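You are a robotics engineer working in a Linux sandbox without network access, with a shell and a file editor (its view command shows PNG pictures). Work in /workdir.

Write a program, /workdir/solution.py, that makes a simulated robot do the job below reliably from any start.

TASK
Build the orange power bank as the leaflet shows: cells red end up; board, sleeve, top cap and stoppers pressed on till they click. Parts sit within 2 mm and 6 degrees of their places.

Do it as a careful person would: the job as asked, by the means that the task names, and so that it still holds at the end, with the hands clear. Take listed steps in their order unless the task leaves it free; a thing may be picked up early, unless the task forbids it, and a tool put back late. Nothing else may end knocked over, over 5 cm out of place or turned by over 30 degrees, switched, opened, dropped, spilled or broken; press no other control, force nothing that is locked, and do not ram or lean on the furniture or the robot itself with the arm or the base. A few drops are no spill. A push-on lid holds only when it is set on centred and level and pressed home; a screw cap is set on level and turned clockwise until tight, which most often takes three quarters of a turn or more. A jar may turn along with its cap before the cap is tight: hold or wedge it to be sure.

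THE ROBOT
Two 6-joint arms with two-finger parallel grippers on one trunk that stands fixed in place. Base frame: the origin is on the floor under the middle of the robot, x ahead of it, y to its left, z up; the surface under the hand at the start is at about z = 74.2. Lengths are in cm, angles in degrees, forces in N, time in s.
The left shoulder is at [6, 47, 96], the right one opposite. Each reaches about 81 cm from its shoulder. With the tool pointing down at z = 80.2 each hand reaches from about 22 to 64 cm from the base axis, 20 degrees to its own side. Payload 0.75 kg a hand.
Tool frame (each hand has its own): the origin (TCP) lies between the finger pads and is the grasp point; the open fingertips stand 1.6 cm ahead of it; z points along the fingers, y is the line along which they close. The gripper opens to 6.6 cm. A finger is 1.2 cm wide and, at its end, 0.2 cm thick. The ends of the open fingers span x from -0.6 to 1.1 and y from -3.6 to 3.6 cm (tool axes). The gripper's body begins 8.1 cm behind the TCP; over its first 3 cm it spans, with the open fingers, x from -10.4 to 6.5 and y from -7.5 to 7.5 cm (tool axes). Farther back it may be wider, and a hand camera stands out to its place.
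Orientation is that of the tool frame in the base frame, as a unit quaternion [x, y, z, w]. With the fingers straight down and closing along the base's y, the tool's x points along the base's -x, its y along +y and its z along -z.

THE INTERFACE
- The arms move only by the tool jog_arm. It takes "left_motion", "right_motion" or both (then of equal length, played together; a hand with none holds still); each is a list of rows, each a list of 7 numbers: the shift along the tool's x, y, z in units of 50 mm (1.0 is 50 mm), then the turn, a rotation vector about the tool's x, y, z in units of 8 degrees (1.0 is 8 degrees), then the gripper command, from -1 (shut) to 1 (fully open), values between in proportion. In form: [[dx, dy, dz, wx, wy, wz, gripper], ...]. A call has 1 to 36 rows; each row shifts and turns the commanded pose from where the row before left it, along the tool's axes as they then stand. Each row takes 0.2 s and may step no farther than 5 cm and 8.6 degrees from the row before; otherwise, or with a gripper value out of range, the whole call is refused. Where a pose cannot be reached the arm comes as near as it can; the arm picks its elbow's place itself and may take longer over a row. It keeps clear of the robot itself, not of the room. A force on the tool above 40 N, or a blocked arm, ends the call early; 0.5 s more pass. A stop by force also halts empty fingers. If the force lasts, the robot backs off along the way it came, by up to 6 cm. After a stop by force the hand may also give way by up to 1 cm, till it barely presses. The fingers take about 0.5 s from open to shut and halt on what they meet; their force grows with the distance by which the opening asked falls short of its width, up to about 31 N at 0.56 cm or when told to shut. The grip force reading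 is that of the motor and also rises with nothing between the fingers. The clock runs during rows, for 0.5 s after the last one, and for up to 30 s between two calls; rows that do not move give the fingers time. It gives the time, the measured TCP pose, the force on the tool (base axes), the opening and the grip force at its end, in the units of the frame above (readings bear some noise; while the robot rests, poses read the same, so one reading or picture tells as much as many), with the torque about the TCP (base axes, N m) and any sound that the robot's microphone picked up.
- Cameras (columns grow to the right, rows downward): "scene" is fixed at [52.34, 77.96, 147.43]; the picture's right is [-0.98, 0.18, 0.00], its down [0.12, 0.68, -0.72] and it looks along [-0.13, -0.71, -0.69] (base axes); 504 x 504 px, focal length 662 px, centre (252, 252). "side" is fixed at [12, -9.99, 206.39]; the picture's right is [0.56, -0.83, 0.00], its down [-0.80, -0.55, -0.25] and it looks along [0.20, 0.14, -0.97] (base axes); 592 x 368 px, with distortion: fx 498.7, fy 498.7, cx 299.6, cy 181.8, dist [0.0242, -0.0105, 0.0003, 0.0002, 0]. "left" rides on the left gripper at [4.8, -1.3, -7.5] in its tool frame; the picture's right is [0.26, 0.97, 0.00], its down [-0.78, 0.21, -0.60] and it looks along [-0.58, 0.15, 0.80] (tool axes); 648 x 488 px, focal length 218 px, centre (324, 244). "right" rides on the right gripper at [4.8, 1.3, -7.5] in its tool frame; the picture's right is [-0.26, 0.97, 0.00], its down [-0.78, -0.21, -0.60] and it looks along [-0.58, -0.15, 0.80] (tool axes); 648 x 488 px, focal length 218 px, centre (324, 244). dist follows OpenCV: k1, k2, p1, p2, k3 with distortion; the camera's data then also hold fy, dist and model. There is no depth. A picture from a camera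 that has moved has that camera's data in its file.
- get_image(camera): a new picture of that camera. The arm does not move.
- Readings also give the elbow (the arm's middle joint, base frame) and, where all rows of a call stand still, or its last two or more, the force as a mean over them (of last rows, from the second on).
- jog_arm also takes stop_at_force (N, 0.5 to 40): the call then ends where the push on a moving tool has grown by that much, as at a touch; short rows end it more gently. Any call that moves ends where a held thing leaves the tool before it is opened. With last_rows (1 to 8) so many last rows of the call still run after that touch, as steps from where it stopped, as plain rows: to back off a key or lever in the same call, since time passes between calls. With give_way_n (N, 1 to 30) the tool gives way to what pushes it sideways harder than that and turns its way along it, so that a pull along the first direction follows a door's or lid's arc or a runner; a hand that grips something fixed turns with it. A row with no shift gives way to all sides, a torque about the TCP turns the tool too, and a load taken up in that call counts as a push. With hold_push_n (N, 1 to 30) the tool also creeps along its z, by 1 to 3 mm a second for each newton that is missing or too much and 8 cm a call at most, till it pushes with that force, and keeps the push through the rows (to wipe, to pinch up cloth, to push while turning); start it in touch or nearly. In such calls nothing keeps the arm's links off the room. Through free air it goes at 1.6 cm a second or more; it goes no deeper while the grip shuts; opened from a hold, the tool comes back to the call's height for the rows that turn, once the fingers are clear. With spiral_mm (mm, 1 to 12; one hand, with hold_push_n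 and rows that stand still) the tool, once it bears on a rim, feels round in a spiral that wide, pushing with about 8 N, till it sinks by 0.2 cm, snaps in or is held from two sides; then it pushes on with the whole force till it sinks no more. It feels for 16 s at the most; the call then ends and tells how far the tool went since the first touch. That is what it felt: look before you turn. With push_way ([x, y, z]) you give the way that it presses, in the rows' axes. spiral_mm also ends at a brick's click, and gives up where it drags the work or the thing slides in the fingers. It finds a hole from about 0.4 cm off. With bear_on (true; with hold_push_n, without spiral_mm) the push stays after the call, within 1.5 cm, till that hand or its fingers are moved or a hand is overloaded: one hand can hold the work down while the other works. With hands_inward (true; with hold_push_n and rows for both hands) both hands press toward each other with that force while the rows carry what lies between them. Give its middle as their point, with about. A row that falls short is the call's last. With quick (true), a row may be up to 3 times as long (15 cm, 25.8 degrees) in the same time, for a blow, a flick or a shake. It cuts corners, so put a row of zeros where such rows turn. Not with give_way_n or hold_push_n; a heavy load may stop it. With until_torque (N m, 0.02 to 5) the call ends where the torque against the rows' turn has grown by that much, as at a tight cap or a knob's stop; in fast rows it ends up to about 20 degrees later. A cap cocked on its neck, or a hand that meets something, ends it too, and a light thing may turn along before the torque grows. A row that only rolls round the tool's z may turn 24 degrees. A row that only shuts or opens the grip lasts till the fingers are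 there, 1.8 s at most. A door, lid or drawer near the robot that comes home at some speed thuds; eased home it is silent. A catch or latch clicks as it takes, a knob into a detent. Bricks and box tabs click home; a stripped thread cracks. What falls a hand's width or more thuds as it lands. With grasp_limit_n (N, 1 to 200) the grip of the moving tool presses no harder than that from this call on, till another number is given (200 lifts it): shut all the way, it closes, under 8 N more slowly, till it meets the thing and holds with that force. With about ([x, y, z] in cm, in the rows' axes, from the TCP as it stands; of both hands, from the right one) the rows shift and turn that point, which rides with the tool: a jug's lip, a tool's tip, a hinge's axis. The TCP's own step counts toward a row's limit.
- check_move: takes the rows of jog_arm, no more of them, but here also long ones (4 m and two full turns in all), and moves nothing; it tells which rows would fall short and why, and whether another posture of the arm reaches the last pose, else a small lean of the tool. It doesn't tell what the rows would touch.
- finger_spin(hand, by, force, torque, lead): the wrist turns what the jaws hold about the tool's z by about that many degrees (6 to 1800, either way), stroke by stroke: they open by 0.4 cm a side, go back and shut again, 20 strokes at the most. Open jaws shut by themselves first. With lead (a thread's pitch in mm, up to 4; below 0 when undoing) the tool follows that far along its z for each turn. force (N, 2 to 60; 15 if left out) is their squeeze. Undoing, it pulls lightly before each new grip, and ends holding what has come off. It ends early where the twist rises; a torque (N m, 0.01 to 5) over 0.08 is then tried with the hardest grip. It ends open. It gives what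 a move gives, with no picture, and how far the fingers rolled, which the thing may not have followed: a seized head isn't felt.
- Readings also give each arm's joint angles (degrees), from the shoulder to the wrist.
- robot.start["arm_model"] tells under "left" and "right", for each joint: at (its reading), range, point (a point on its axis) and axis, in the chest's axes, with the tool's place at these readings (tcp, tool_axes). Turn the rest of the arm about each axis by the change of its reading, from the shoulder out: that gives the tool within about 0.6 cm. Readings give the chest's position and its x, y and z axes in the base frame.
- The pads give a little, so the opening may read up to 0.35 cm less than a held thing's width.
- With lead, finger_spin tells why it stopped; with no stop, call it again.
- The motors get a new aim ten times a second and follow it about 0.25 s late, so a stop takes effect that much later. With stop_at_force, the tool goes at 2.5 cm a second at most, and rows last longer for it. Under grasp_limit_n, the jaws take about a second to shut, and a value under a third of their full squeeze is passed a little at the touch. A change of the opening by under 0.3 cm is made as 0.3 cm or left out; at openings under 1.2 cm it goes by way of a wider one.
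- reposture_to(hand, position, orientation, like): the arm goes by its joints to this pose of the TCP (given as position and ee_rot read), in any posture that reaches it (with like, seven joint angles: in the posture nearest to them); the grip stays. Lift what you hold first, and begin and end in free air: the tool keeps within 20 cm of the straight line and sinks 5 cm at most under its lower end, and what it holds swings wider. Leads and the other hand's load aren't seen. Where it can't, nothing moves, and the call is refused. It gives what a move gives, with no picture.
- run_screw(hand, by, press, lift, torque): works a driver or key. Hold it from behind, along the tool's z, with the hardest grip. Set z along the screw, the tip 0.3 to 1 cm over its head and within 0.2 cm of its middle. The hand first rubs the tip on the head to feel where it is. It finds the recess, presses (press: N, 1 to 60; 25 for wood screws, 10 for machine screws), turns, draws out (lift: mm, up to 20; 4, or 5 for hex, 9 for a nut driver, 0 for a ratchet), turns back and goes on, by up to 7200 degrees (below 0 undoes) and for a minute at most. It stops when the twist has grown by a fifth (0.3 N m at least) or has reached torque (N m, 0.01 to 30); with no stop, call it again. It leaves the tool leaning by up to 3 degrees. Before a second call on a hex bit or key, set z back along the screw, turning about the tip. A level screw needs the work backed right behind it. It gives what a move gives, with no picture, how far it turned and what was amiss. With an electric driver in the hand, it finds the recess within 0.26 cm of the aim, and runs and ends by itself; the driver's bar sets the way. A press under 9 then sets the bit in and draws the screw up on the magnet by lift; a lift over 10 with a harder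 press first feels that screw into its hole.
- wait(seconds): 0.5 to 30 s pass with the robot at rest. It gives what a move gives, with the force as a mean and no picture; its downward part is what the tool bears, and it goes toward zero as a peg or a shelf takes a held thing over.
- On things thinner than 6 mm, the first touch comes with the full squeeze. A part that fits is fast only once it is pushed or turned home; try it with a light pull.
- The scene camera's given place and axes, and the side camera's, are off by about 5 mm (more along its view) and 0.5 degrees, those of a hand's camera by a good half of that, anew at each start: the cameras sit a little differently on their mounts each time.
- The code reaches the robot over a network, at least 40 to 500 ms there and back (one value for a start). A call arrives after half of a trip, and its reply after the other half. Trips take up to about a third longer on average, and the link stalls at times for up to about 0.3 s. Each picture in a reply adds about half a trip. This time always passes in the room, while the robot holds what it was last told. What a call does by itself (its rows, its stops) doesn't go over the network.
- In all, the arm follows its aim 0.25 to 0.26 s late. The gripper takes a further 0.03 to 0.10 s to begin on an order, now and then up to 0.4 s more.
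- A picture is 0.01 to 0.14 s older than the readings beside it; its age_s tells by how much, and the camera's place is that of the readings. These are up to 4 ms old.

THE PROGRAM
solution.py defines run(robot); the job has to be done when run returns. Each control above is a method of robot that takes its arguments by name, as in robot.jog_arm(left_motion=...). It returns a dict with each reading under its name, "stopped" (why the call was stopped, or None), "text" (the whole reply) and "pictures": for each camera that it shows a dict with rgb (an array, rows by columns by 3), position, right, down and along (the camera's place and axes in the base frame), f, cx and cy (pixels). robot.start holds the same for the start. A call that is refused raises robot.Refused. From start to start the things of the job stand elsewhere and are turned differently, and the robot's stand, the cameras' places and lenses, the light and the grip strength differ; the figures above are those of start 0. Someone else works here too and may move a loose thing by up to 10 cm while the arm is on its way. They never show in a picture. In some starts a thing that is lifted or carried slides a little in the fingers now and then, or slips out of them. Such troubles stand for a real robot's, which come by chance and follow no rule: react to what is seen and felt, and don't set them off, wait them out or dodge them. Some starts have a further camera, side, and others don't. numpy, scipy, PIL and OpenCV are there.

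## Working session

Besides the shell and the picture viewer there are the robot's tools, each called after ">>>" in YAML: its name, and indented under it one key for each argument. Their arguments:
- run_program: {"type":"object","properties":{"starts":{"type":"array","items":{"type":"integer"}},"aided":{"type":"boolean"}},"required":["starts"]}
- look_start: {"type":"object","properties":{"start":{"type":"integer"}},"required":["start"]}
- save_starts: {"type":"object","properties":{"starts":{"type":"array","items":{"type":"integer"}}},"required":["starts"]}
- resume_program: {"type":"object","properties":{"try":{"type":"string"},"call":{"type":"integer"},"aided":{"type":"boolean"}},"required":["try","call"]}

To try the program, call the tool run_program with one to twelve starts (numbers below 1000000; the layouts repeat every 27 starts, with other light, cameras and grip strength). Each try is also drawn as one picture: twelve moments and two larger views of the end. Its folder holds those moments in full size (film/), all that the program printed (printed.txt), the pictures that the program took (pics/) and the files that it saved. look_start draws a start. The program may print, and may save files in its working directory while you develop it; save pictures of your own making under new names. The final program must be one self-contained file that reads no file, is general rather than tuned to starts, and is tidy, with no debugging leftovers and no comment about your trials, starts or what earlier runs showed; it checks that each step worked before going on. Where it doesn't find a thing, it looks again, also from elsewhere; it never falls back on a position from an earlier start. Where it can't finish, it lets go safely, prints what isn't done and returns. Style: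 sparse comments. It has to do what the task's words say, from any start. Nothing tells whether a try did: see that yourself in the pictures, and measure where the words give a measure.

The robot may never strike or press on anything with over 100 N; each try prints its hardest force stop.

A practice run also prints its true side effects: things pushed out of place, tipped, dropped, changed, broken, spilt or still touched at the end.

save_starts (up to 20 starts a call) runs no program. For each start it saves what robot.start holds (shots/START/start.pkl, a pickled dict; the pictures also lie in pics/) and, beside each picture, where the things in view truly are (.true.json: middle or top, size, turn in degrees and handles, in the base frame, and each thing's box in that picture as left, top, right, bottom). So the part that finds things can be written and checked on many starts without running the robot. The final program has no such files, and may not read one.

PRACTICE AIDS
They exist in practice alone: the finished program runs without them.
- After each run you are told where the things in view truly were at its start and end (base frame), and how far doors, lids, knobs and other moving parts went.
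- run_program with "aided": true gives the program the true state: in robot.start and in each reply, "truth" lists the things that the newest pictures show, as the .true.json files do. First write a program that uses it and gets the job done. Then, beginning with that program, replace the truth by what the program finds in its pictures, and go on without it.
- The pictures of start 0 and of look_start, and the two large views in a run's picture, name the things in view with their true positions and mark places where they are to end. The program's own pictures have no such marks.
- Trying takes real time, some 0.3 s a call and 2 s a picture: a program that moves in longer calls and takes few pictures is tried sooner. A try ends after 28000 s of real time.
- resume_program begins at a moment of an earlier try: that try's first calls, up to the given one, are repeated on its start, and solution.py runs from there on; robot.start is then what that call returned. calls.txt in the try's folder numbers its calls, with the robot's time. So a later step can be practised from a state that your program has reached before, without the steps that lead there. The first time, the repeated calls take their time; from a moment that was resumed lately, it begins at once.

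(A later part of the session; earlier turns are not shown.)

View /workdir/v/a.png

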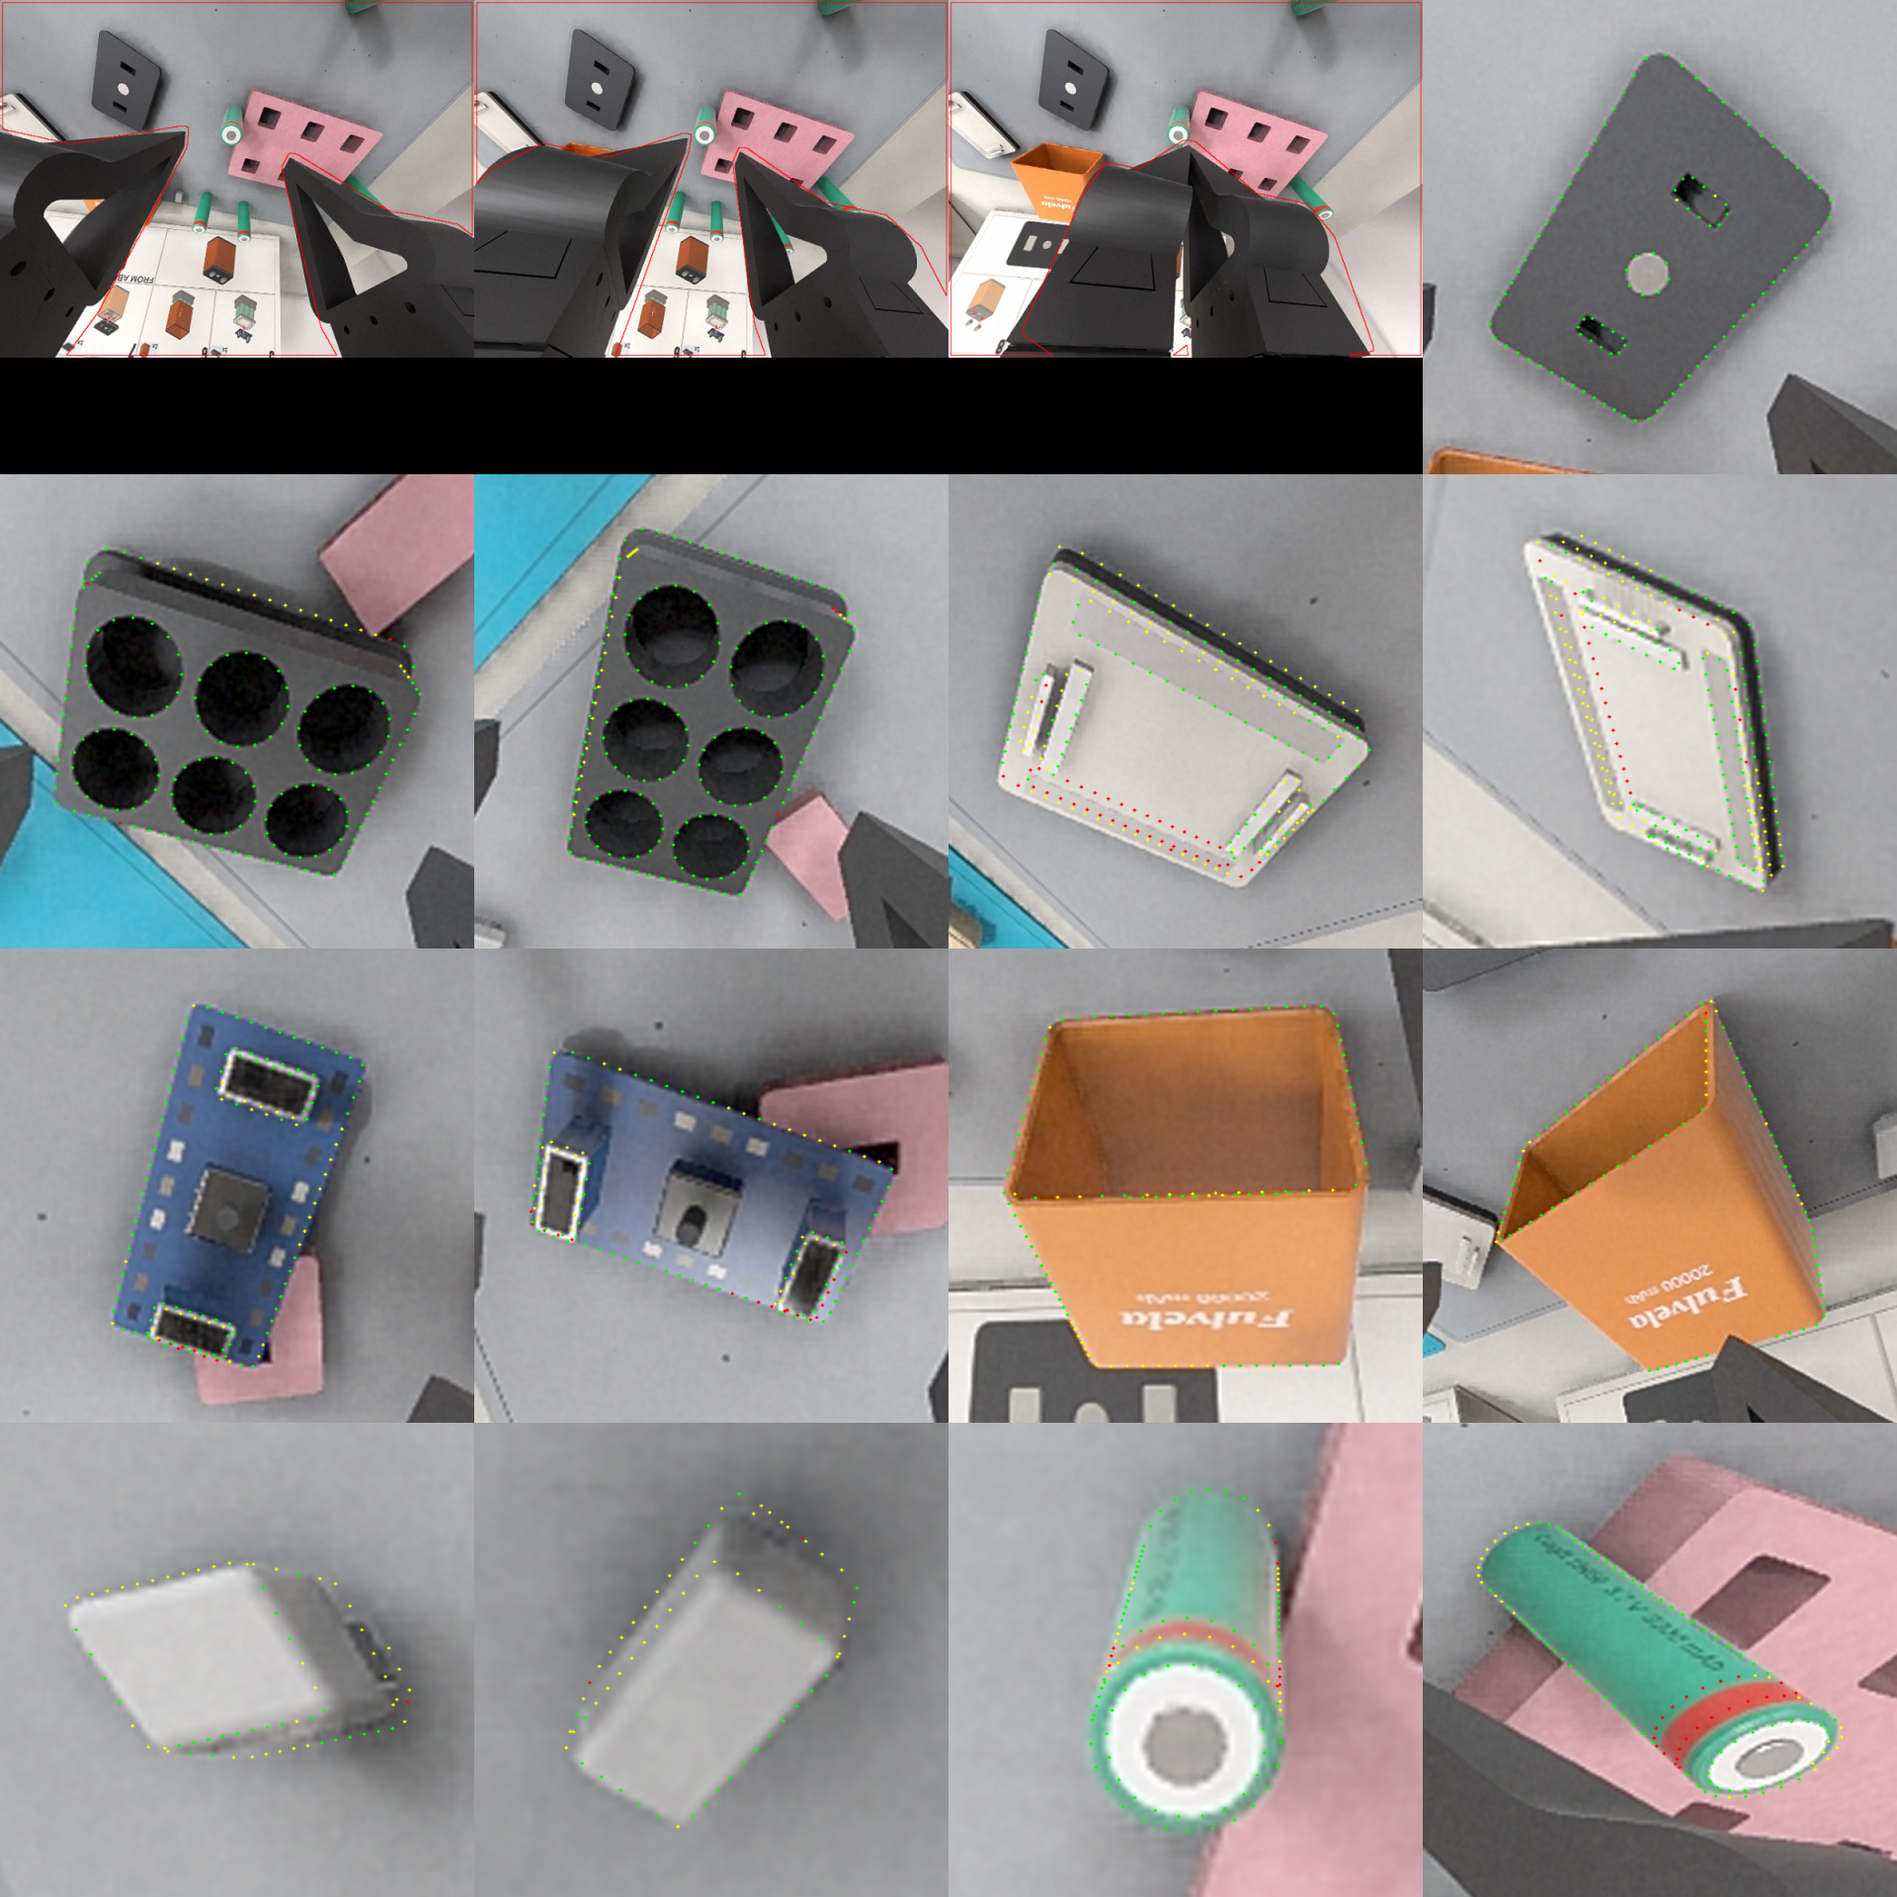

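```bash
cd /workdir; ls; ls src dev runs; wc -l src/*.py dev/*.py; cat src/a_geom.py src/b_kin.py
```

```text
dev
mont.py
pics
runs
shots
solution.py
src
start0
v
dev:
__pycache__
an1.py
an2.py
an3.py
an4.py
an5.py
an6.py
an7.py
an8.py
an9.py
cal1.py
fing.py
kin0.py
m2.py
meas.py
raw.py
sfm.py
t1.pkl
t1.py
truth.pkl
vis.py

runs:
003_start2
004_start0
005_start0
006_start0
006_start8
007_start0
007_start8
008_start8
009_start0
011_start0
011_start13
011_start8
012_start0
012_start13
013_start0
013_start1
013_start13
013_start8

src:
__pycache__
a_geom.py
b_kin.py
c_arm.py
d_shapes.py
e_vision.py
  112 src/a_geom.py
   98 src/b_kin.py
  131 src/c_arm.py
  135 src/d_shapes.py
  159 src/e_vision.py
   27 dev/an1.py
   46 dev/an2.py
   39 dev/an3.py
   43 dev/an4.py
   17 dev/an5.py
   15 dev/an6.py
    9 dev/an7.py
    5 dev/an8.py
    9 dev/an9.py
   45 dev/cal1.py
   16 dev/fing.py
   67 dev/kin0.py
    4 dev/m2.py
   26 dev/meas.py
   30 dev/raw.py
  101 dev/sfm.py
   19 dev/t1.py
   31 dev/vis.py
 1184 total
"""Builds the orange power bank with a soft, roughly calibrated two-arm robot.

Lengths are in cm, angles in radians unless a name says otherwise; poses are 4x4 matrices.
"""
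import collections
import functools
import itertools

import cv2
import numpy as np
from scipy.ndimage import gaussian_filter1d
from scipy.optimize import least_squares
from scipy.spatial.transform import Rotation

DEG = np.pi / 180
MAT_Z = 74.2


class Failed(Exception):
    """A step did not work."""


# ---------------------------------------------------------------- geometry

def turn(axis, angle):
    """Pose(s) that turn about the x, y or z axis (0, 1, 2)."""
    angle = np.asarray(angle, float)
    T = np.tile(np.eye(4), angle.shape + (1, 1))
    i, j = (axis + 1) % 3, (axis + 2) % 3
    T[..., i, i] = T[..., j, j] = np.cos(angle)
    T[..., j, i] = np.sin(angle)
    T[..., i, j] = -np.sin(angle)
    return T


def shift(x=0.0, y=0.0, z=0.0):
    v = np.stack(np.broadcast_arrays(x, y, z), -1)
    T = np.tile(np.eye(4), v.shape[:-1] + (1, 1))
    T[..., :3, 3] = v
    return T


def make_pose(position, rotation):
    T = shift(*np.moveaxis(np.asarray(position, float), -1, 0))
    T[..., :3, :3] = rotation
    return T


def twist(v):
    """Pose(s) from a shift and a rotation vector."""
    v = np.asarray(v, float)
    R = Rotation.from_rotvec(v[..., 3:].reshape(-1, 3)).as_matrix()
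    return make_pose(v[..., :3], R.reshape(v.shape[:-1] + (3, 3)))


def untwist(T):
    w = Rotation.from_matrix(T[..., :3, :3].reshape(-1, 3, 3)).as_rotvec()
    return np.concatenate([T[..., :3, 3], w.reshape(T.shape[:-2] + (3,))], -1)


def inv(T):
    R = np.swapaxes(T[..., :3, :3], -1, -2)
    return make_pose(-(R @ T[..., :3, 3:])[..., 0], R)


def apply(T, points):
    return np.asarray(points, float) @ np.swapaxes(T[..., :3, :3], -1, -2) + T[..., None, :3, 3]


def pos(T):
    return T[..., :3, 3]


def yaw_of(T):
    return np.arctan2(T[..., 1, 0], T[..., 0, 0])


def norm(v):
    return np.linalg.norm(v, axis=-1)


def unit(v):
    return v / np.maximum(norm(v), 1e-9)[..., None]


def placed(x, y, z, yaw=0.0):
    return shift(x, y, z) @ turn(2, yaw)


def raised(T, height):
    return shift(z=height) @ T


def gap(A, B):
    """Shift and rotation vector, in the base axes, that lead from pose A to pose B."""
    return untwist(make_pose(pos(B) - pos(A), B[..., :3, :3] @ np.swapaxes(A[..., :3, :3], -1, -2)))


def blend(A, B, t):
    d = np.multiply.outer(t, gap(A, B))
    return make_pose(pos(A) + d[..., :3], twist(d)[..., :3, :3] @ A[:3, :3])


def grid(*axes):
    return np.stack(np.meshgrid(*axes, indexing="ij"), -1).reshape(-1, len(axes))


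def span(half, step):
    return np.arange(-round(half / step), round(half / step) + 1) * step


DOWN = turn(1, np.pi)
from a_geom import *  #DEV


# ---------------------------------------------------------------- kinematics

JOINTS = [0, 1, 3, 4, 5, 6]


class Kinematics:
    """One arm: its nominal model, and the errors between its readings and its true place."""

    def __init__(self, start, side):
        model = start["arm_model"][side]
        points = np.array(model["point"])[JOINTS]
        axes = np.array(model["axis"])[JOINTS]
        at = np.array(model["at"])[JOINTS] * DEG
        self.limits = np.array(model["range"])[JOINTS] * DEG
        self.sense = np.sign(axes[0, 2])
        self.shoulder = points[1] + np.round(start["chest position"], 1)
        upper = points[2] - points[1]
        self.upper = norm(upper)
        self.crank = np.arctan2(np.cross(axes[1], [0, 0, 1]) @ upper, upper[2]) - at[1]
        self.fore = norm(points[4] - points[2])
        self.hand = norm(model["tcp"] - points[4])
        self.trim = np.eye(4)
        tool = Rotation.from_matrix(np.array(model["tool_axes"]).T).as_matrix()
        self.trim[:3, :3] = self.fk(at)[:3, :3].T @ tool
        s = self.sense
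        axes = [[-0.2560 * s, -0.7757, -0.5768], [0.9667, -0.2054 * s, -0.1527 * s], [0, -0.5968, 0.8024]]
        self.nominal_mount = make_pose([4.825, 1.285 * s, -7.428], Rotation.from_matrix(axes).as_matrix())
        self.set_errors(np.zeros(len(ERROR_SPREAD)))

    def frames(self, q):
        q = np.asarray(q, float)
        base = shift(*self.shoulder) @ turn(2, self.sense * q[..., 0])
        upper = base @ turn(1, q[..., 1] + self.crank)
        elbow = upper @ shift(z=self.upper) @ turn(1, q[..., 2] - self.crank)
        fore = elbow @ shift(z=self.fore) @ turn(2, self.sense * q[..., 3])
        wrist = fore @ turn(1, q[..., 4])
        tool = wrist @ turn(2, self.sense * q[..., 5]) @ shift(z=self.hand) @ self.trim
        return base, upper, elbow, fore, wrist, tool

    def fk(self, q):
        return self.frames(q)[-1]

    def jacobian(self, q):
        frames = self.frames(q)
        axes = np.stack([F[..., :3, k] * (self.sense if k == 2 else 1)
                         for F, k in zip(frames, (2, 1, 1, 2, 1, 2))], -2)
        levers = np.stack([pos(frames[-1]) - pos(F) for F in frames], -2)
        return np.swapaxes(np.concatenate([np.cross(axes, levers), axes], -1), -1, -2)

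    def ik(self, T):
        """Joint angles with the elbow up; NaN where the pose is out of reach."""
        T = T @ inv(self.trim)
        d = pos(T) - self.hand * T[..., :3, 2] - self.shoulder
        azimuth = np.arctan2(d[..., 1], d[..., 0])
        c = (norm(d) ** 2 - self.upper ** 2 - self.fore ** 2) / (2 * self.upper * self.fore)
        bend = np.where(np.abs(c) <= 1, np.arccos(np.clip(c, -1, 1)), np.nan)
        lean = (np.arctan2(norm(d[..., :2]), d[..., 2])
                - np.arctan2(self.fore * np.sin(bend), self.upper + self.fore * np.cos(bend)))
        M = np.swapaxes(turn(2, azimuth) @ turn(1, lean + bend), -1, -2) @ T
        return np.stack([self.sense * azimuth, lean - self.crank, bend + self.crank,
                         self.sense * np.arctan2(M[..., 1, 2], M[..., 0, 2]),
                         np.arccos(np.clip(M[..., 2, 2], -1, 1)),
                         self.sense * np.arctan2(M[..., 2, 1], -M[..., 2, 0])], -1)

    def gravity(self, q):
        """Rough torques (N m) of the arm's own weight on its joints."""
        _, upper, elbow, _, wrist, tool = self.frames(q)
        J = self.jacobian(q)
        masses = ((2, 8.0, (pos(upper) + pos(elbow)) / 2), (3, 7.0, (pos(elbow) + pos(wrist)) / 2),
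                  (6, 8.0, pos(tool @ shift(-1.2, 0, -12))))
        torque = np.zeros(np.shape(q))
        for joints, weight, centre in masses:
            lever = (centre - pos(tool))[..., None]
            rise = J[..., 2, :] + J[..., 3, :] * lever[..., 1, :] - J[..., 4, :] * lever[..., 0, :]
            torque[..., :joints] -= weight * rise[..., :joints] / 100
        return torque

    def set_errors(self, errors):
        self.errors = errors
        self.mount = twist(np.r_[errors[12:15], 0, 0, 0]) @ self.nominal_mount @ twist(np.r_[0, 0, 0, errors[15:18]])

    def slack(self, q):
        return self.errors[:6] + self.errors[6:12] * self.gravity(q)

    def true_pose(self, q):
        return self.fk(q + self.slack(q))

    def readings_for(self, T):
        q = self.ik(T)
        return q - self.slack(q)


# Joint offsets, joint give per N m, shift and turn of the camera on its mount.
ERROR_SPREAD = np.r_[np.array([0.5, 0.7, 0.7, 2.5, 2.5, 2.5, 0.01, 0.1, 0.15, 0.5, 0.5, 0.01]) * DEG,
                     0.2, 0.2, 0.2, np.array([0.3, 0.3, 0.3]) * DEG]
```

```bash
cd /workdir; cat src/c_arm.py src/d_shapes.py src/e_vision.py
```

```text
from b_kin import *  #DEV


# ---------------------------------------------------------------- one arm and its gripper

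ROW_UNITS = np.array([5, 5, 5, 8 * DEG, 8 * DEG, 8 * DEG])
WIDE = 6.6


class Arm(Kinematics):
    """Moves one hand to true poses, making up for the friction in its joints."""

    def __init__(self, robot, side):
        super().__init__(robot.start, side)
        self.robot, self.side = robot, side
        self.grip = WIDE
        self.sounds = []
        self.note(robot.start)
        self.aim = self.fk(self.q)
        self.way = np.zeros(6)
        self.bias = np.zeros((2, 6))
        self.rebase()

    def note(self, reply):
        side = self.side
        q = np.array(reply[side + "_joint angles"])[JOINTS] * DEG
        read = make_pose(reply[side + "_position"], Rotation.from_quat(reply[side + "_ee_rot"]).as_matrix())
        trust = 1 / np.array([0.02] * 3 + [0.05 * DEG] * 3 + [0.035 * DEG] * 6)
        A = np.vstack([self.jacobian(q), np.eye(6)]) * trust[:, None]
        self.q = q + np.linalg.lstsq(A, np.r_[gap(self.fk(q), read), np.zeros(6)] * trust, rcond=None)[0]
        self.opening = reply[side + "_opening"]
        self.force = np.array(reply.get(side + "_mean force", reply[side + "_force"]))
        self.stopped = reply["stopped"]
        self.sounds += [line for line in reply["text"].splitlines() if "click" in line]
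        self.reply = reply  #DBG

    @property
    def pose(self):
        return self.true_pose(self.q)

    def lag(self, q, way):
        """How far the order has to lead each joint when it moves that way."""
        band = np.array([0.10, 0.20, 0.50, 0.15, 0.20, 0.12]) * DEG + 0 * q
        load = np.abs(self.gravity(q)[..., 1]) * 0.09 * DEG
        band[..., 1] += load
        lag = band * way + np.where(way > 0, self.bias[1], self.bias[0]) * np.abs(way)
        lag[..., 1] -= load
        return lag + self.bias.mean(0) * (1 - np.abs(way))

    def rebase(self):
        self.bias += self.ik(self.aim) - self.q - self.lag(self.q, self.way)

    def send(self, orders, rest=0, **options):
        """Plays joint orders as rows. Tells whether all of them ran."""
        rows = []
        for goal in self.fk(orders):
            size = np.abs(gap(self.aim, goal))
            count = int(max(norm(size[:3]) / 4.8, norm(size[3:]) / (8.4 * DEG))) + 1
            for T in blend(self.aim, goal, np.arange(1, count + 1) / count):
                rows.append(np.round(untwist(inv(self.aim) @ T) / ROW_UNITS, 3))
                self.aim = self.aim @ twist(rows[-1] * ROW_UNITS)
        rows = [[*map(float, row), 2 * self.grip / WIDE - 1] for row in rows + [np.zeros(6)] * rest]
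        for first in range(0, len(rows), 36):
            self.note(self.robot.jog_arm(**{self.side + "_motion": rows[first:first + 36]}, **options))
            if self.stopped:
                self.aim = self.fk(self.q)
                self.way *= 0
                self.rebase()
                return False
        return True

    def follow(self, path, learn=0.6, **options):
        """Leads the joints along a path of readings."""
        orders, last = [], self.q
        for q in path:
            self.way = np.clip(self.way + (q - last) / (0.03 * DEG), -1, 1)
            orders.append(q + self.lag(q, self.way))
            last = q
        before = self.q
        if not self.send(np.array(orders), **options):
            return False
        miss = np.where(np.abs(last - before) > 0.02 * DEG, last - self.q, 0)
        miss = learn * np.clip(miss, -0.8 * DEG, 0.8 * DEG)
        self.bias += miss * np.where([self.way < 0, self.way > 0], 1, 0.5)
        return True

    def line(self, goal, step=2.0, **options):
        """Moves the tool straight to a pose."""
        d = gap(self.pose, goal)
        count = int(max(norm(d[:3]) / step, norm(d[3:]) / (step * 3.5 * DEG))) + 1
        t = np.arange(1, count + 1) / count
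        path = self.readings_for(blend(self.pose, goal, np.r_[min(0.2 / count, 0.05), t] if count > 1 else t))
        if not np.isfinite(path).all():
            raise Failed("the way is out of reach")
        return self.follow(path, **options)

    def correction(self, goal, point, tolerance):
        """The error at a point of the tool, in tolerances, and a step by as few joints as will undo it."""
        now, wanted = self.pose @ shift(*point), goal @ shift(*point)
        J = self.jacobian(self.q + self.slack(self.q))
        J[:3] += np.cross(J[3:].T, pos(now) - pos(self.pose)).T
        error, J = gap(now, wanted) / tolerance, J / tolerance[:, None]
        best, least = np.zeros(6), np.inf
        for use in itertools.product((False, True), repeat=6):
            use, step = np.array(use), np.zeros(6)
            step[use] = np.linalg.lstsq(J[:, use], error, rcond=None)[0]
            cost = np.sum((error - J @ step) ** 2) + np.sum((J[:, use] * JOINT_JUMP[use]) ** 2)
            if use.any() and cost < least:
                best, least = step, cost
        return error, best

    def settle(self, goal, point=(0, 0, 0), across=0.04, up=0.1, angle=0.5, tries=10, learn=0.7):
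        """Corrects the pose until a point of the tool is where it is wanted."""
        tolerance = np.array([across, across, up] + [angle * DEG] * 3)
        for attempt in range(tries + 1):
            error, step = self.correction(goal, point, tolerance)
            if max(norm(error[:2]), np.abs(error[2:]).max()) < 1:
                self.took = attempt  #DBG
                return True
            if attempt < tries:
                self.follow([self.q + step], learn)
        self.took = tries + 1  #DBG
        return False

    def set_grip(self, opening, **options):
        self.grip = float(np.clip(opening, 0, WIDE))
        self.send(np.zeros((0, 6)), rest=2, **options)


# A sticking joint breaks loose by about this much.
JOINT_JUMP = np.array([0.08, 0.13, 0.13, 0.07, 0.07, 0.07]) * DEG
from c_arm import *  #DEV


# ---------------------------------------------------------------- shapes of the parts

# What tells the two sides of an edge apart: weights of red, green and blue.
NONE, ANY, LIGHT, DARK, GREEN, RED, ORANGE, BLUE, PALE = range(9)
CUES = np.array([[0, 0, 0], [0, 0, 0], [.6, .6, .6], [-.6, -.6, -.6], [-.7, .7, 0], [.7, -.7, 0],
                 [.7, 0, -.7], [-.7, 0, .7], [1, 0, 0]], np.float32)
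UP = np.array([0.0, 0.0, 1.0])


def prism(length, width, bottom, top, radius=0.0, at=(0, 0)):
    """An upright block with rounded corners, as the planes that bound it."""
    a = np.arange(16) * np.pi / 8 if radius else np.arange(4) * np.pi / 2
    n = np.c_[np.cos(a), np.sin(a)]
    reach = np.abs(n) @ [length / 2 - radius, width / 2 - radius] + radius + n @ at
    return np.vstack([np.c_[n, 0 * a, -reach], [0, 0, 1, -top], [0, 0, -1, bottom]])


def distance(solid, points):
    return (points @ solid[:, :3].T + solid[:, 3]).max(-1)


def outline(length, width, radius, step):
    """Points all round a rounded rectangle, anticlockwise, and the outward directions there."""
    points, angles = [], []
    half = np.array([length, width]) / 2 - radius
    corners = half * [[1, 1], [-1, 1], [-1, -1], [1, -1]]
    for k in range(4):
        count = int(round(norm(corners[k] - corners[k - 1]) / step))
        for t in (np.arange(count) + 0.5) / max(count, 1):
            points.append(corners[k - 1] + t * (corners[k] - corners[k - 1]))
            angles.append(k)
        count = int(round(radius * np.pi / 2 / step))
        points += [corners[k]] * count
        angles += list(k + (np.arange(count) + 0.5) / max(count, 1))
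    a = np.array(angles) * np.pi / 2
    out = np.c_[np.cos(a), np.sin(a), 0 * a]
    return np.c_[points, 0 * a] + radius * out, out


class Shape:
    """A part in its own frame, whose origin is the middle of its foot.

    Each edge sample has a place, a direction, the normals of the faces to its left and right, and a
    cue for when one of those faces is seen and for when both are.
    """

    def __init__(self, name, size, colour, step=0.35):
        self.name, self.size, self.colour, self.step = name, np.array(size, float), colour, step
        self.middle = np.array([0, 0, size[2] / 2])
        self.samples = np.zeros((0, 4, 3))
        self.cues = np.zeros((0, 3), int)
        self.solids = []
        self.group = np.zeros(0, int)  #DBG

    def edge(self, places, along, left, right, outer, crease):
        new = np.stack(np.broadcast_arrays(places, along, left, right), -2).reshape(-1, 4, 3)
        self.samples = np.concatenate([self.samples, new])
        self.cues = np.concatenate([self.cues, np.tile([NONE, outer, crease], (len(new), 1))])
        self.group = np.r_[self.group, np.full(len(new), self.group.max(initial=-1) + 1)]  #DBG

    def ring(self, length, width, radius, z, face, outer=NONE, crease=NONE, at=(0, 0)):
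        points, out = outline(length, width, radius, min(self.step, (length + width) / 6))
        along = np.cross(UP, out)
        way, left, right = {"top": (1, UP, out), "foot": (1, out, -UP), "mark": (1, UP, UP),
                            "under": (-1, -UP, -UP), "band": (1, out, out),
                            "inner top": (1, -out, UP), "inner foot": (1, -UP, -out)}[face]
        self.edge(points + [*at, z], way * along, left, right, outer, crease)

    def block(self, length, width, radius, bottom, top, cue, crease=NONE, at=(0, 0), foot=True, solid=True):
        self.ring(length, width, radius, top, "top", cue, crease, at)
        if foot:
            self.ring(length, width, radius, bottom, "foot", cue, NONE, at)
        if top - bottom > 0.6 and cue != NONE:
            a = (np.arange(24) + 0.5) * np.pi / 12
            before, out, after = (np.c_[np.cos(b), np.sin(b), 0 * b] for b in (a - np.pi / 24, a, a + np.pi / 24))
            side = np.sign(out) * [length / 2 - radius, width / 2 - radius, 0] + radius * out + [*at, 0]
            count = int((top - bottom) / self.step)
            z = bottom + (np.arange(count) + 0.5) / count * (top - bottom)
            self.edge(side + z[:, None, None] * UP, UP, before, after, cue, NONE)
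        if solid:
            self.solids.append(prism(length, width, bottom, top, radius, at))


HOLES = [(x, y) for y in (1.1, -1.1) for x in (-2.2, 0, 2.2)]
PORTS = [(-2.0, 0), (2.0, 0)]

CARRIER = Shape("carrier", (7.4, 5.2, 2.4), "dark")
CARRIER.block(7.4, 5.2, 0.5, 0, 0.4, DARK)
CARRIER.block(6.86, 4.66, 0.3, 0.4, 2.4, DARK, foot=False)
for hole in HOLES:
    CARRIER.ring(1.87, 1.87, 0.935, 2.4, "mark", crease=DARK, at=hole)

CELL = Shape("cell", (1.8, 1.8, 6.5), "green", 0.25)
CELL.block(1.8, 1.8, 0.9, 0, 6.5, GREEN)
CELL.ring(1.5, 1.5, 0.75, 6.5, "mark", crease=PALE)
CELL.ring(1.8, 1.8, 0.9, 5.6, "band", crease=RED)
CELL.ring(1.8, 1.8, 0.9, 6.1, "band", crease=GREEN)

FRAME = Shape("frame", (6.9, 4.7, 1.2), "white")
FRAME.ring(6.9, 4.7, 0.3, 0.8, "top", ANY, LIGHT)
FRAME.ring(6.9, 4.7, 0.3, 0.5, "band", crease=LIGHT)
FRAME.ring(6.9, 4.7, 0.3, 0, "foot", DARK)
FRAME.solids.append(prism(6.9, 4.7, 0, 0.8, 0.3))
for end in (-1, 1):
    FRAME.ring(5.6, 0.6, 0, 0.8, "mark", crease=ANY, at=(0, 1.9 * end))
    FRAME.block(0.4, 2.4, 0, 0.8, 1.1, ANY, ANY, (2.45 * end, 0), foot=False)
    FRAME.block(0.2, 1.8, 0, 0.8, 1.2, ANY, ANY, (3.05 * end, 0), foot=False)

BOARD = Shape("board", (5.6, 3.0, 1.6), "blue", 0.25)
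BOARD.block(5.6, 3.0, 0.15, 0, 0.16, BLUE)
for port in PORTS:
    BOARD.ring(0.7, 1.45, 0, 1.6, "mark", crease=LIGHT, at=port)
    BOARD.ring(0.55, 1.3, 0, 1.6, "mark", crease=DARK, at=port)
    BOARD.solids.append(prism(0.7, 1.45, 0.16, 1.6, at=port))

SLEEVE = Shape("sleeve", (7.4, 5.2, 8.7), "orange", 0.45)
SLEEVE.block(7.4, 5.2, 0.5, 0, 8.7, ORANGE, solid=False)
SLEEVE.ring(7.04, 4.84, 0.32, 8.7, "inner top", ANY)
SLEEVE.ring(7.04, 4.84, 0.32, 0, "inner foot", ANY)
for end in (-1, 1):
    SLEEVE.solids += [prism(0.18, 4.8, 0, 8.7, at=(3.61 * end, 0)), prism(7.0, 0.18, 0, 8.7, at=(0, 2.51 * end))]

CAP = Shape("cap", (7.4, 5.2, 1.0), "dark")
CAP.block(7.4, 5.2, 0.5, 0.5, 1.0, DARK)
CAP.solids.append(prism(6.9, 4.7, 0, 0.5, 0.3))
CAP.ring(1.05, 1.05, 0.525, 1.0, "mark", crease=LIGHT)
for port in PORTS:
    CAP.ring(0.55, 1.28, 0, 1.0, "mark", crease=DARK, at=port)

STOPPER = Shape("stopper", (1.0, 1.8, 1.2), "grey", 0.15)
STOPPER.block(1.0, 1.8, 0.1, 0.5, 1.2, ANY, LIGHT)
STOPPER.block(0.45, 1.2, 0, 0, 0.5, ANY)
from d_shapes import *  #DEV


# ---------------------------------------------------------------- pictures

# Convex pieces of one finger; y counts outward from its pad.
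FINGER = [np.array(piece) for piece in (
    [[x, y, 1.6] for x in (0, 1.0) for y in (0, 0.25)] + [[x, y, -5.9] for x in (-2.0, 1.5) for y in (0.55, 2.4)]
    + [[2.15, 0.4, -4.0], [2.0, 2.3, -4.4]],
    [[x, y, z] for x, z in ((2.2, -4.0), (2.75, -4.6), (2.75, -5.5), (2.1, -7.0), (-1.5, -7.0), (-2.0, -5.9))
     for y in (0.55, 2.4)])]


class View:
    """A picture from a hand camera, with what is needed to place it."""

    def __init__(self, arm, picture):
        self.arm, self.q, self.rgb = arm, arm.q, picture["rgb"]
        self.matrix = np.array([[picture["f"], 0, picture["cx"] - 0.5], [0, picture["f"], picture["cy"] - 0.5],
                                [0, 0, 1]])
        self.free = free_pixels(self.matrix, arm.mount, arm.opening, self.rgb.shape[:2])
        self.blockers = []
        self.place()

    def place(self):
        self.tool = self.arm.true_pose(self.q)
        self.pose = self.tool @ self.arm.mount

    def tone(self):
        return cv2.GaussianBlur(np.sqrt(self.rgb.astype(np.float32) / 255), (0, 0), 0.6)

    def project(self, points):
        return project(self.matrix, self.pose, points)

    def shows(self, pixels):
        return lookup(self.free, pixels) > 0

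    def from_above(self, image, z, corner, scale, size):
        """The image laid out on a level plane; columns run along x and rows along y."""
        H = self.matrix @ inv(self.pose)[:3] @ [[scale, 0, corner[0]], [0, scale, corner[1]], [0, 0, z], [0, 0, 1]]
        flat = cv2.warpPerspective(image, H, size, flags=cv2.INTER_LINEAR | cv2.WARP_INVERSE_MAP)
        seen = cv2.warpPerspective(self.free, H, size, flags=cv2.INTER_NEAREST | cv2.WARP_INVERSE_MAP) > 0
        depth = H[2, 0] * np.arange(size[0]) + H[2, 1] * np.arange(size[1])[:, None] + H[2, 2]
        return flat, seen & (depth > 1), H


def project(matrix, camera, points):
    p = (points - pos(camera)) @ camera[:3, :3] @ matrix.T
    return p[..., :2] / np.maximum(p[..., 2:], 1e-3)


def lookup(image, pixels):
    """The image's values at the pixels; zero outside it."""
    flat = np.clip(np.nan_to_num(pixels), -9, 9999).reshape(-1, 2).astype(np.float32)
    padded = np.resize(flat, (len(flat) // 512 + 1, 512, 2))
    values = cv2.remap(image, padded, None, cv2.INTER_LINEAR).reshape(-1, *image.shape[2:])
    return values[:len(flat)].reshape(pixels.shape[:-1] + image.shape[2:])


def free_pixels(matrix, mount, opening, size):
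    free = np.ones(size, np.uint8)
    for piece, side in itertools.product(FINGER, (1, -1)):
        corners = project(matrix, mount, (piece + [0, opening / 2, 0]) * [1, side, 1])
        cv2.fillConvexPoly(free, cv2.convexHull(np.clip(corners, -9999, 9999).astype(np.int32)), 0)
    return cv2.erode(free, np.ones((7, 7)), borderValue=0)


def hidden(points, eye, solids):
    """Which of the points lie behind one of the solids."""
    result = np.zeros(len(points), bool)
    for solid in solids:
        outside = points @ solid[:, :3].T + solid[:, 3] + 0.045
        rate = (eye - points) @ solid[:, :3].T
        t = -outside / np.where(np.abs(rate) < 1e-9, 1e-9, rate)
        result |= np.where(rate < 0, t, 0).max(1) < np.where(rate >= 0, t, 1).min(1)
    return result


def solids_of(shape, pose):
    return [solid @ inv(pose) for solid in shape.solids]


def facing(shape, eye):
    """The cue of each edge sample as seen from a point of the part's frame, and which side is inside."""
    towards = eye[..., None, :] - shape.samples[:, 0]
    left, right = (np.sum(towards * shape.samples[:, k], -1) > 0.03 * norm(towards) * (shape.samples[:, 1, 2] == 0)
                   for k in (2, 3))
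    return shape.cues[np.arange(len(shape.cues)), left.astype(int) + right], np.where(left, 1.0, -1.0)


def edges_in_sight(shape, pose, view, others=()):
    eye = pos(inv(pose) @ view.pose)
    cue, inside = facing(shape, eye)
    points = shape.samples[:, 0]
    index = np.flatnonzero((cue != NONE) & view.shows(view.project(apply(pose, points))))
    solids = shape.solids + [solid @ pose for solid in list(others) + view.blockers]
    index = index[~hidden(points[index], eye, solids)]
    return points[index], shape.samples[index, 1] * inside[index, None], cue[index], index


def response(change, cue):
    return np.where(cue == ANY, norm(change), np.sum(change * CUES[cue], -1))


def measure_edges(view, points, along, cue, reach):
    """Looks across each edge for where it truly lies: its inward normal, its offset and how plain it is."""
    pixels = view.project(points)
    tangent = unit(view.project(points + 0.02 * along) - pixels)
    normal = np.stack([tangent[:, 1], -tangent[:, 0]], -1)
    step = 0.5 if reach < 4 else 1.0
    offsets = span(reach + 1 + step, step)
    line = pixels[:, None] + offsets[:, None] * normal[:, None]
    profile = sum(lookup(view.tone, line + s * tangent[:, None]) for s in (-1, 0, 1)) / 3
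    k = int(round(1 / step))
    r = response(profile[:, 2 * k:] - profile[:, :-2 * k], cue[:, None]) * view.shows(line[:, k:-k])
    offsets = offsets[k + 1:-k - 1]
    before, here, after = r[:, :-2], r[:, 1:-1], r[:, 2:]
    merit = np.where((here >= before) & (here > after) & (here > 0.025),
                     np.sqrt(np.abs(here)) * np.exp(-0.7 * (offsets / reach) ** 2), 0)
    best = np.arange(len(r)), merit.argmax(1)
    bend = np.minimum(before[best] - 2 * here[best] + after[best], -1e-6)
    offset = offsets[best[1]] + step * np.clip((before[best] - after[best]) / (2 * bend), -0.5, 0.5)
    return normal, offset, np.where(merit[best] > 0, np.minimum(here[best] / 0.09, 1), 0)


Fit = collections.namedtuple("Fit", "pose support count spread")


def fit(shape, guess, views, spread, others=(), slack=0.4):
    """Fits a part's edges to pictures. Spread is how far, in the base axes, it may be from the guess."""
    pose, centre = guess, shape.middle
    prior = np.diag(1 / np.asarray(spread, float) ** 2)
    for k, share in enumerate([1, 1, 0.7, 0.5, 0.3, 0.2, 0, 0, 0]):
        if k % 3 == 0:
            sights = [edges_in_sight(shape, pose, view, others) for view in views]
        middle = pose @ shift(*centre)
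        H, g = prior.copy(), prior @ gap(middle, guess @ shift(*centre))
        found = count = 0
        for view, (points, along, cue, _) in zip(views, sights):
            if len(points) < 6:
                continue
            points = apply(pose, points)
            local = (points - pos(view.pose)) @ view.pose[:3, :3]
            zoom = view.matrix[0, 0] / np.maximum(local[:, 2], 1)
            reach = np.clip(share * slack * np.median(zoom), 2, 24)
            normal, offset, plain = measure_edges(view, points, along @ pose[:3, :3].T, cue, reach)
            slope = np.c_[normal, -np.sum(normal * local[:, :2], 1) / local[:, 2]] * zoom[:, None]
            slope = slope @ view.pose[:3, :3].T
            J = np.c_[slope, np.cross(points - pos(middle), slope)]
            scale = max(0.7, 0.6 * reach * (share > 0))
            w = plain / (1 + (offset / scale) ** 2) ** 2 / scale ** 2
            H += J.T @ (w[:, None] * J)
            g += J.T @ (w * offset)
            found += np.sum(np.minimum(2 * plain, 1) * np.exp(-0.5 * (offset / 0.9) ** 2))
            count += len(points)
        move = np.linalg.solve(H, g)
        pose = make_pose(pos(middle) + move[:3], twist(move)[:3, :3] @ pose[:3, :3]) @ shift(*-centre)
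    return Fit(pose, found / max(count, 1), count, np.sqrt(np.diag(np.linalg.inv(H))))
```

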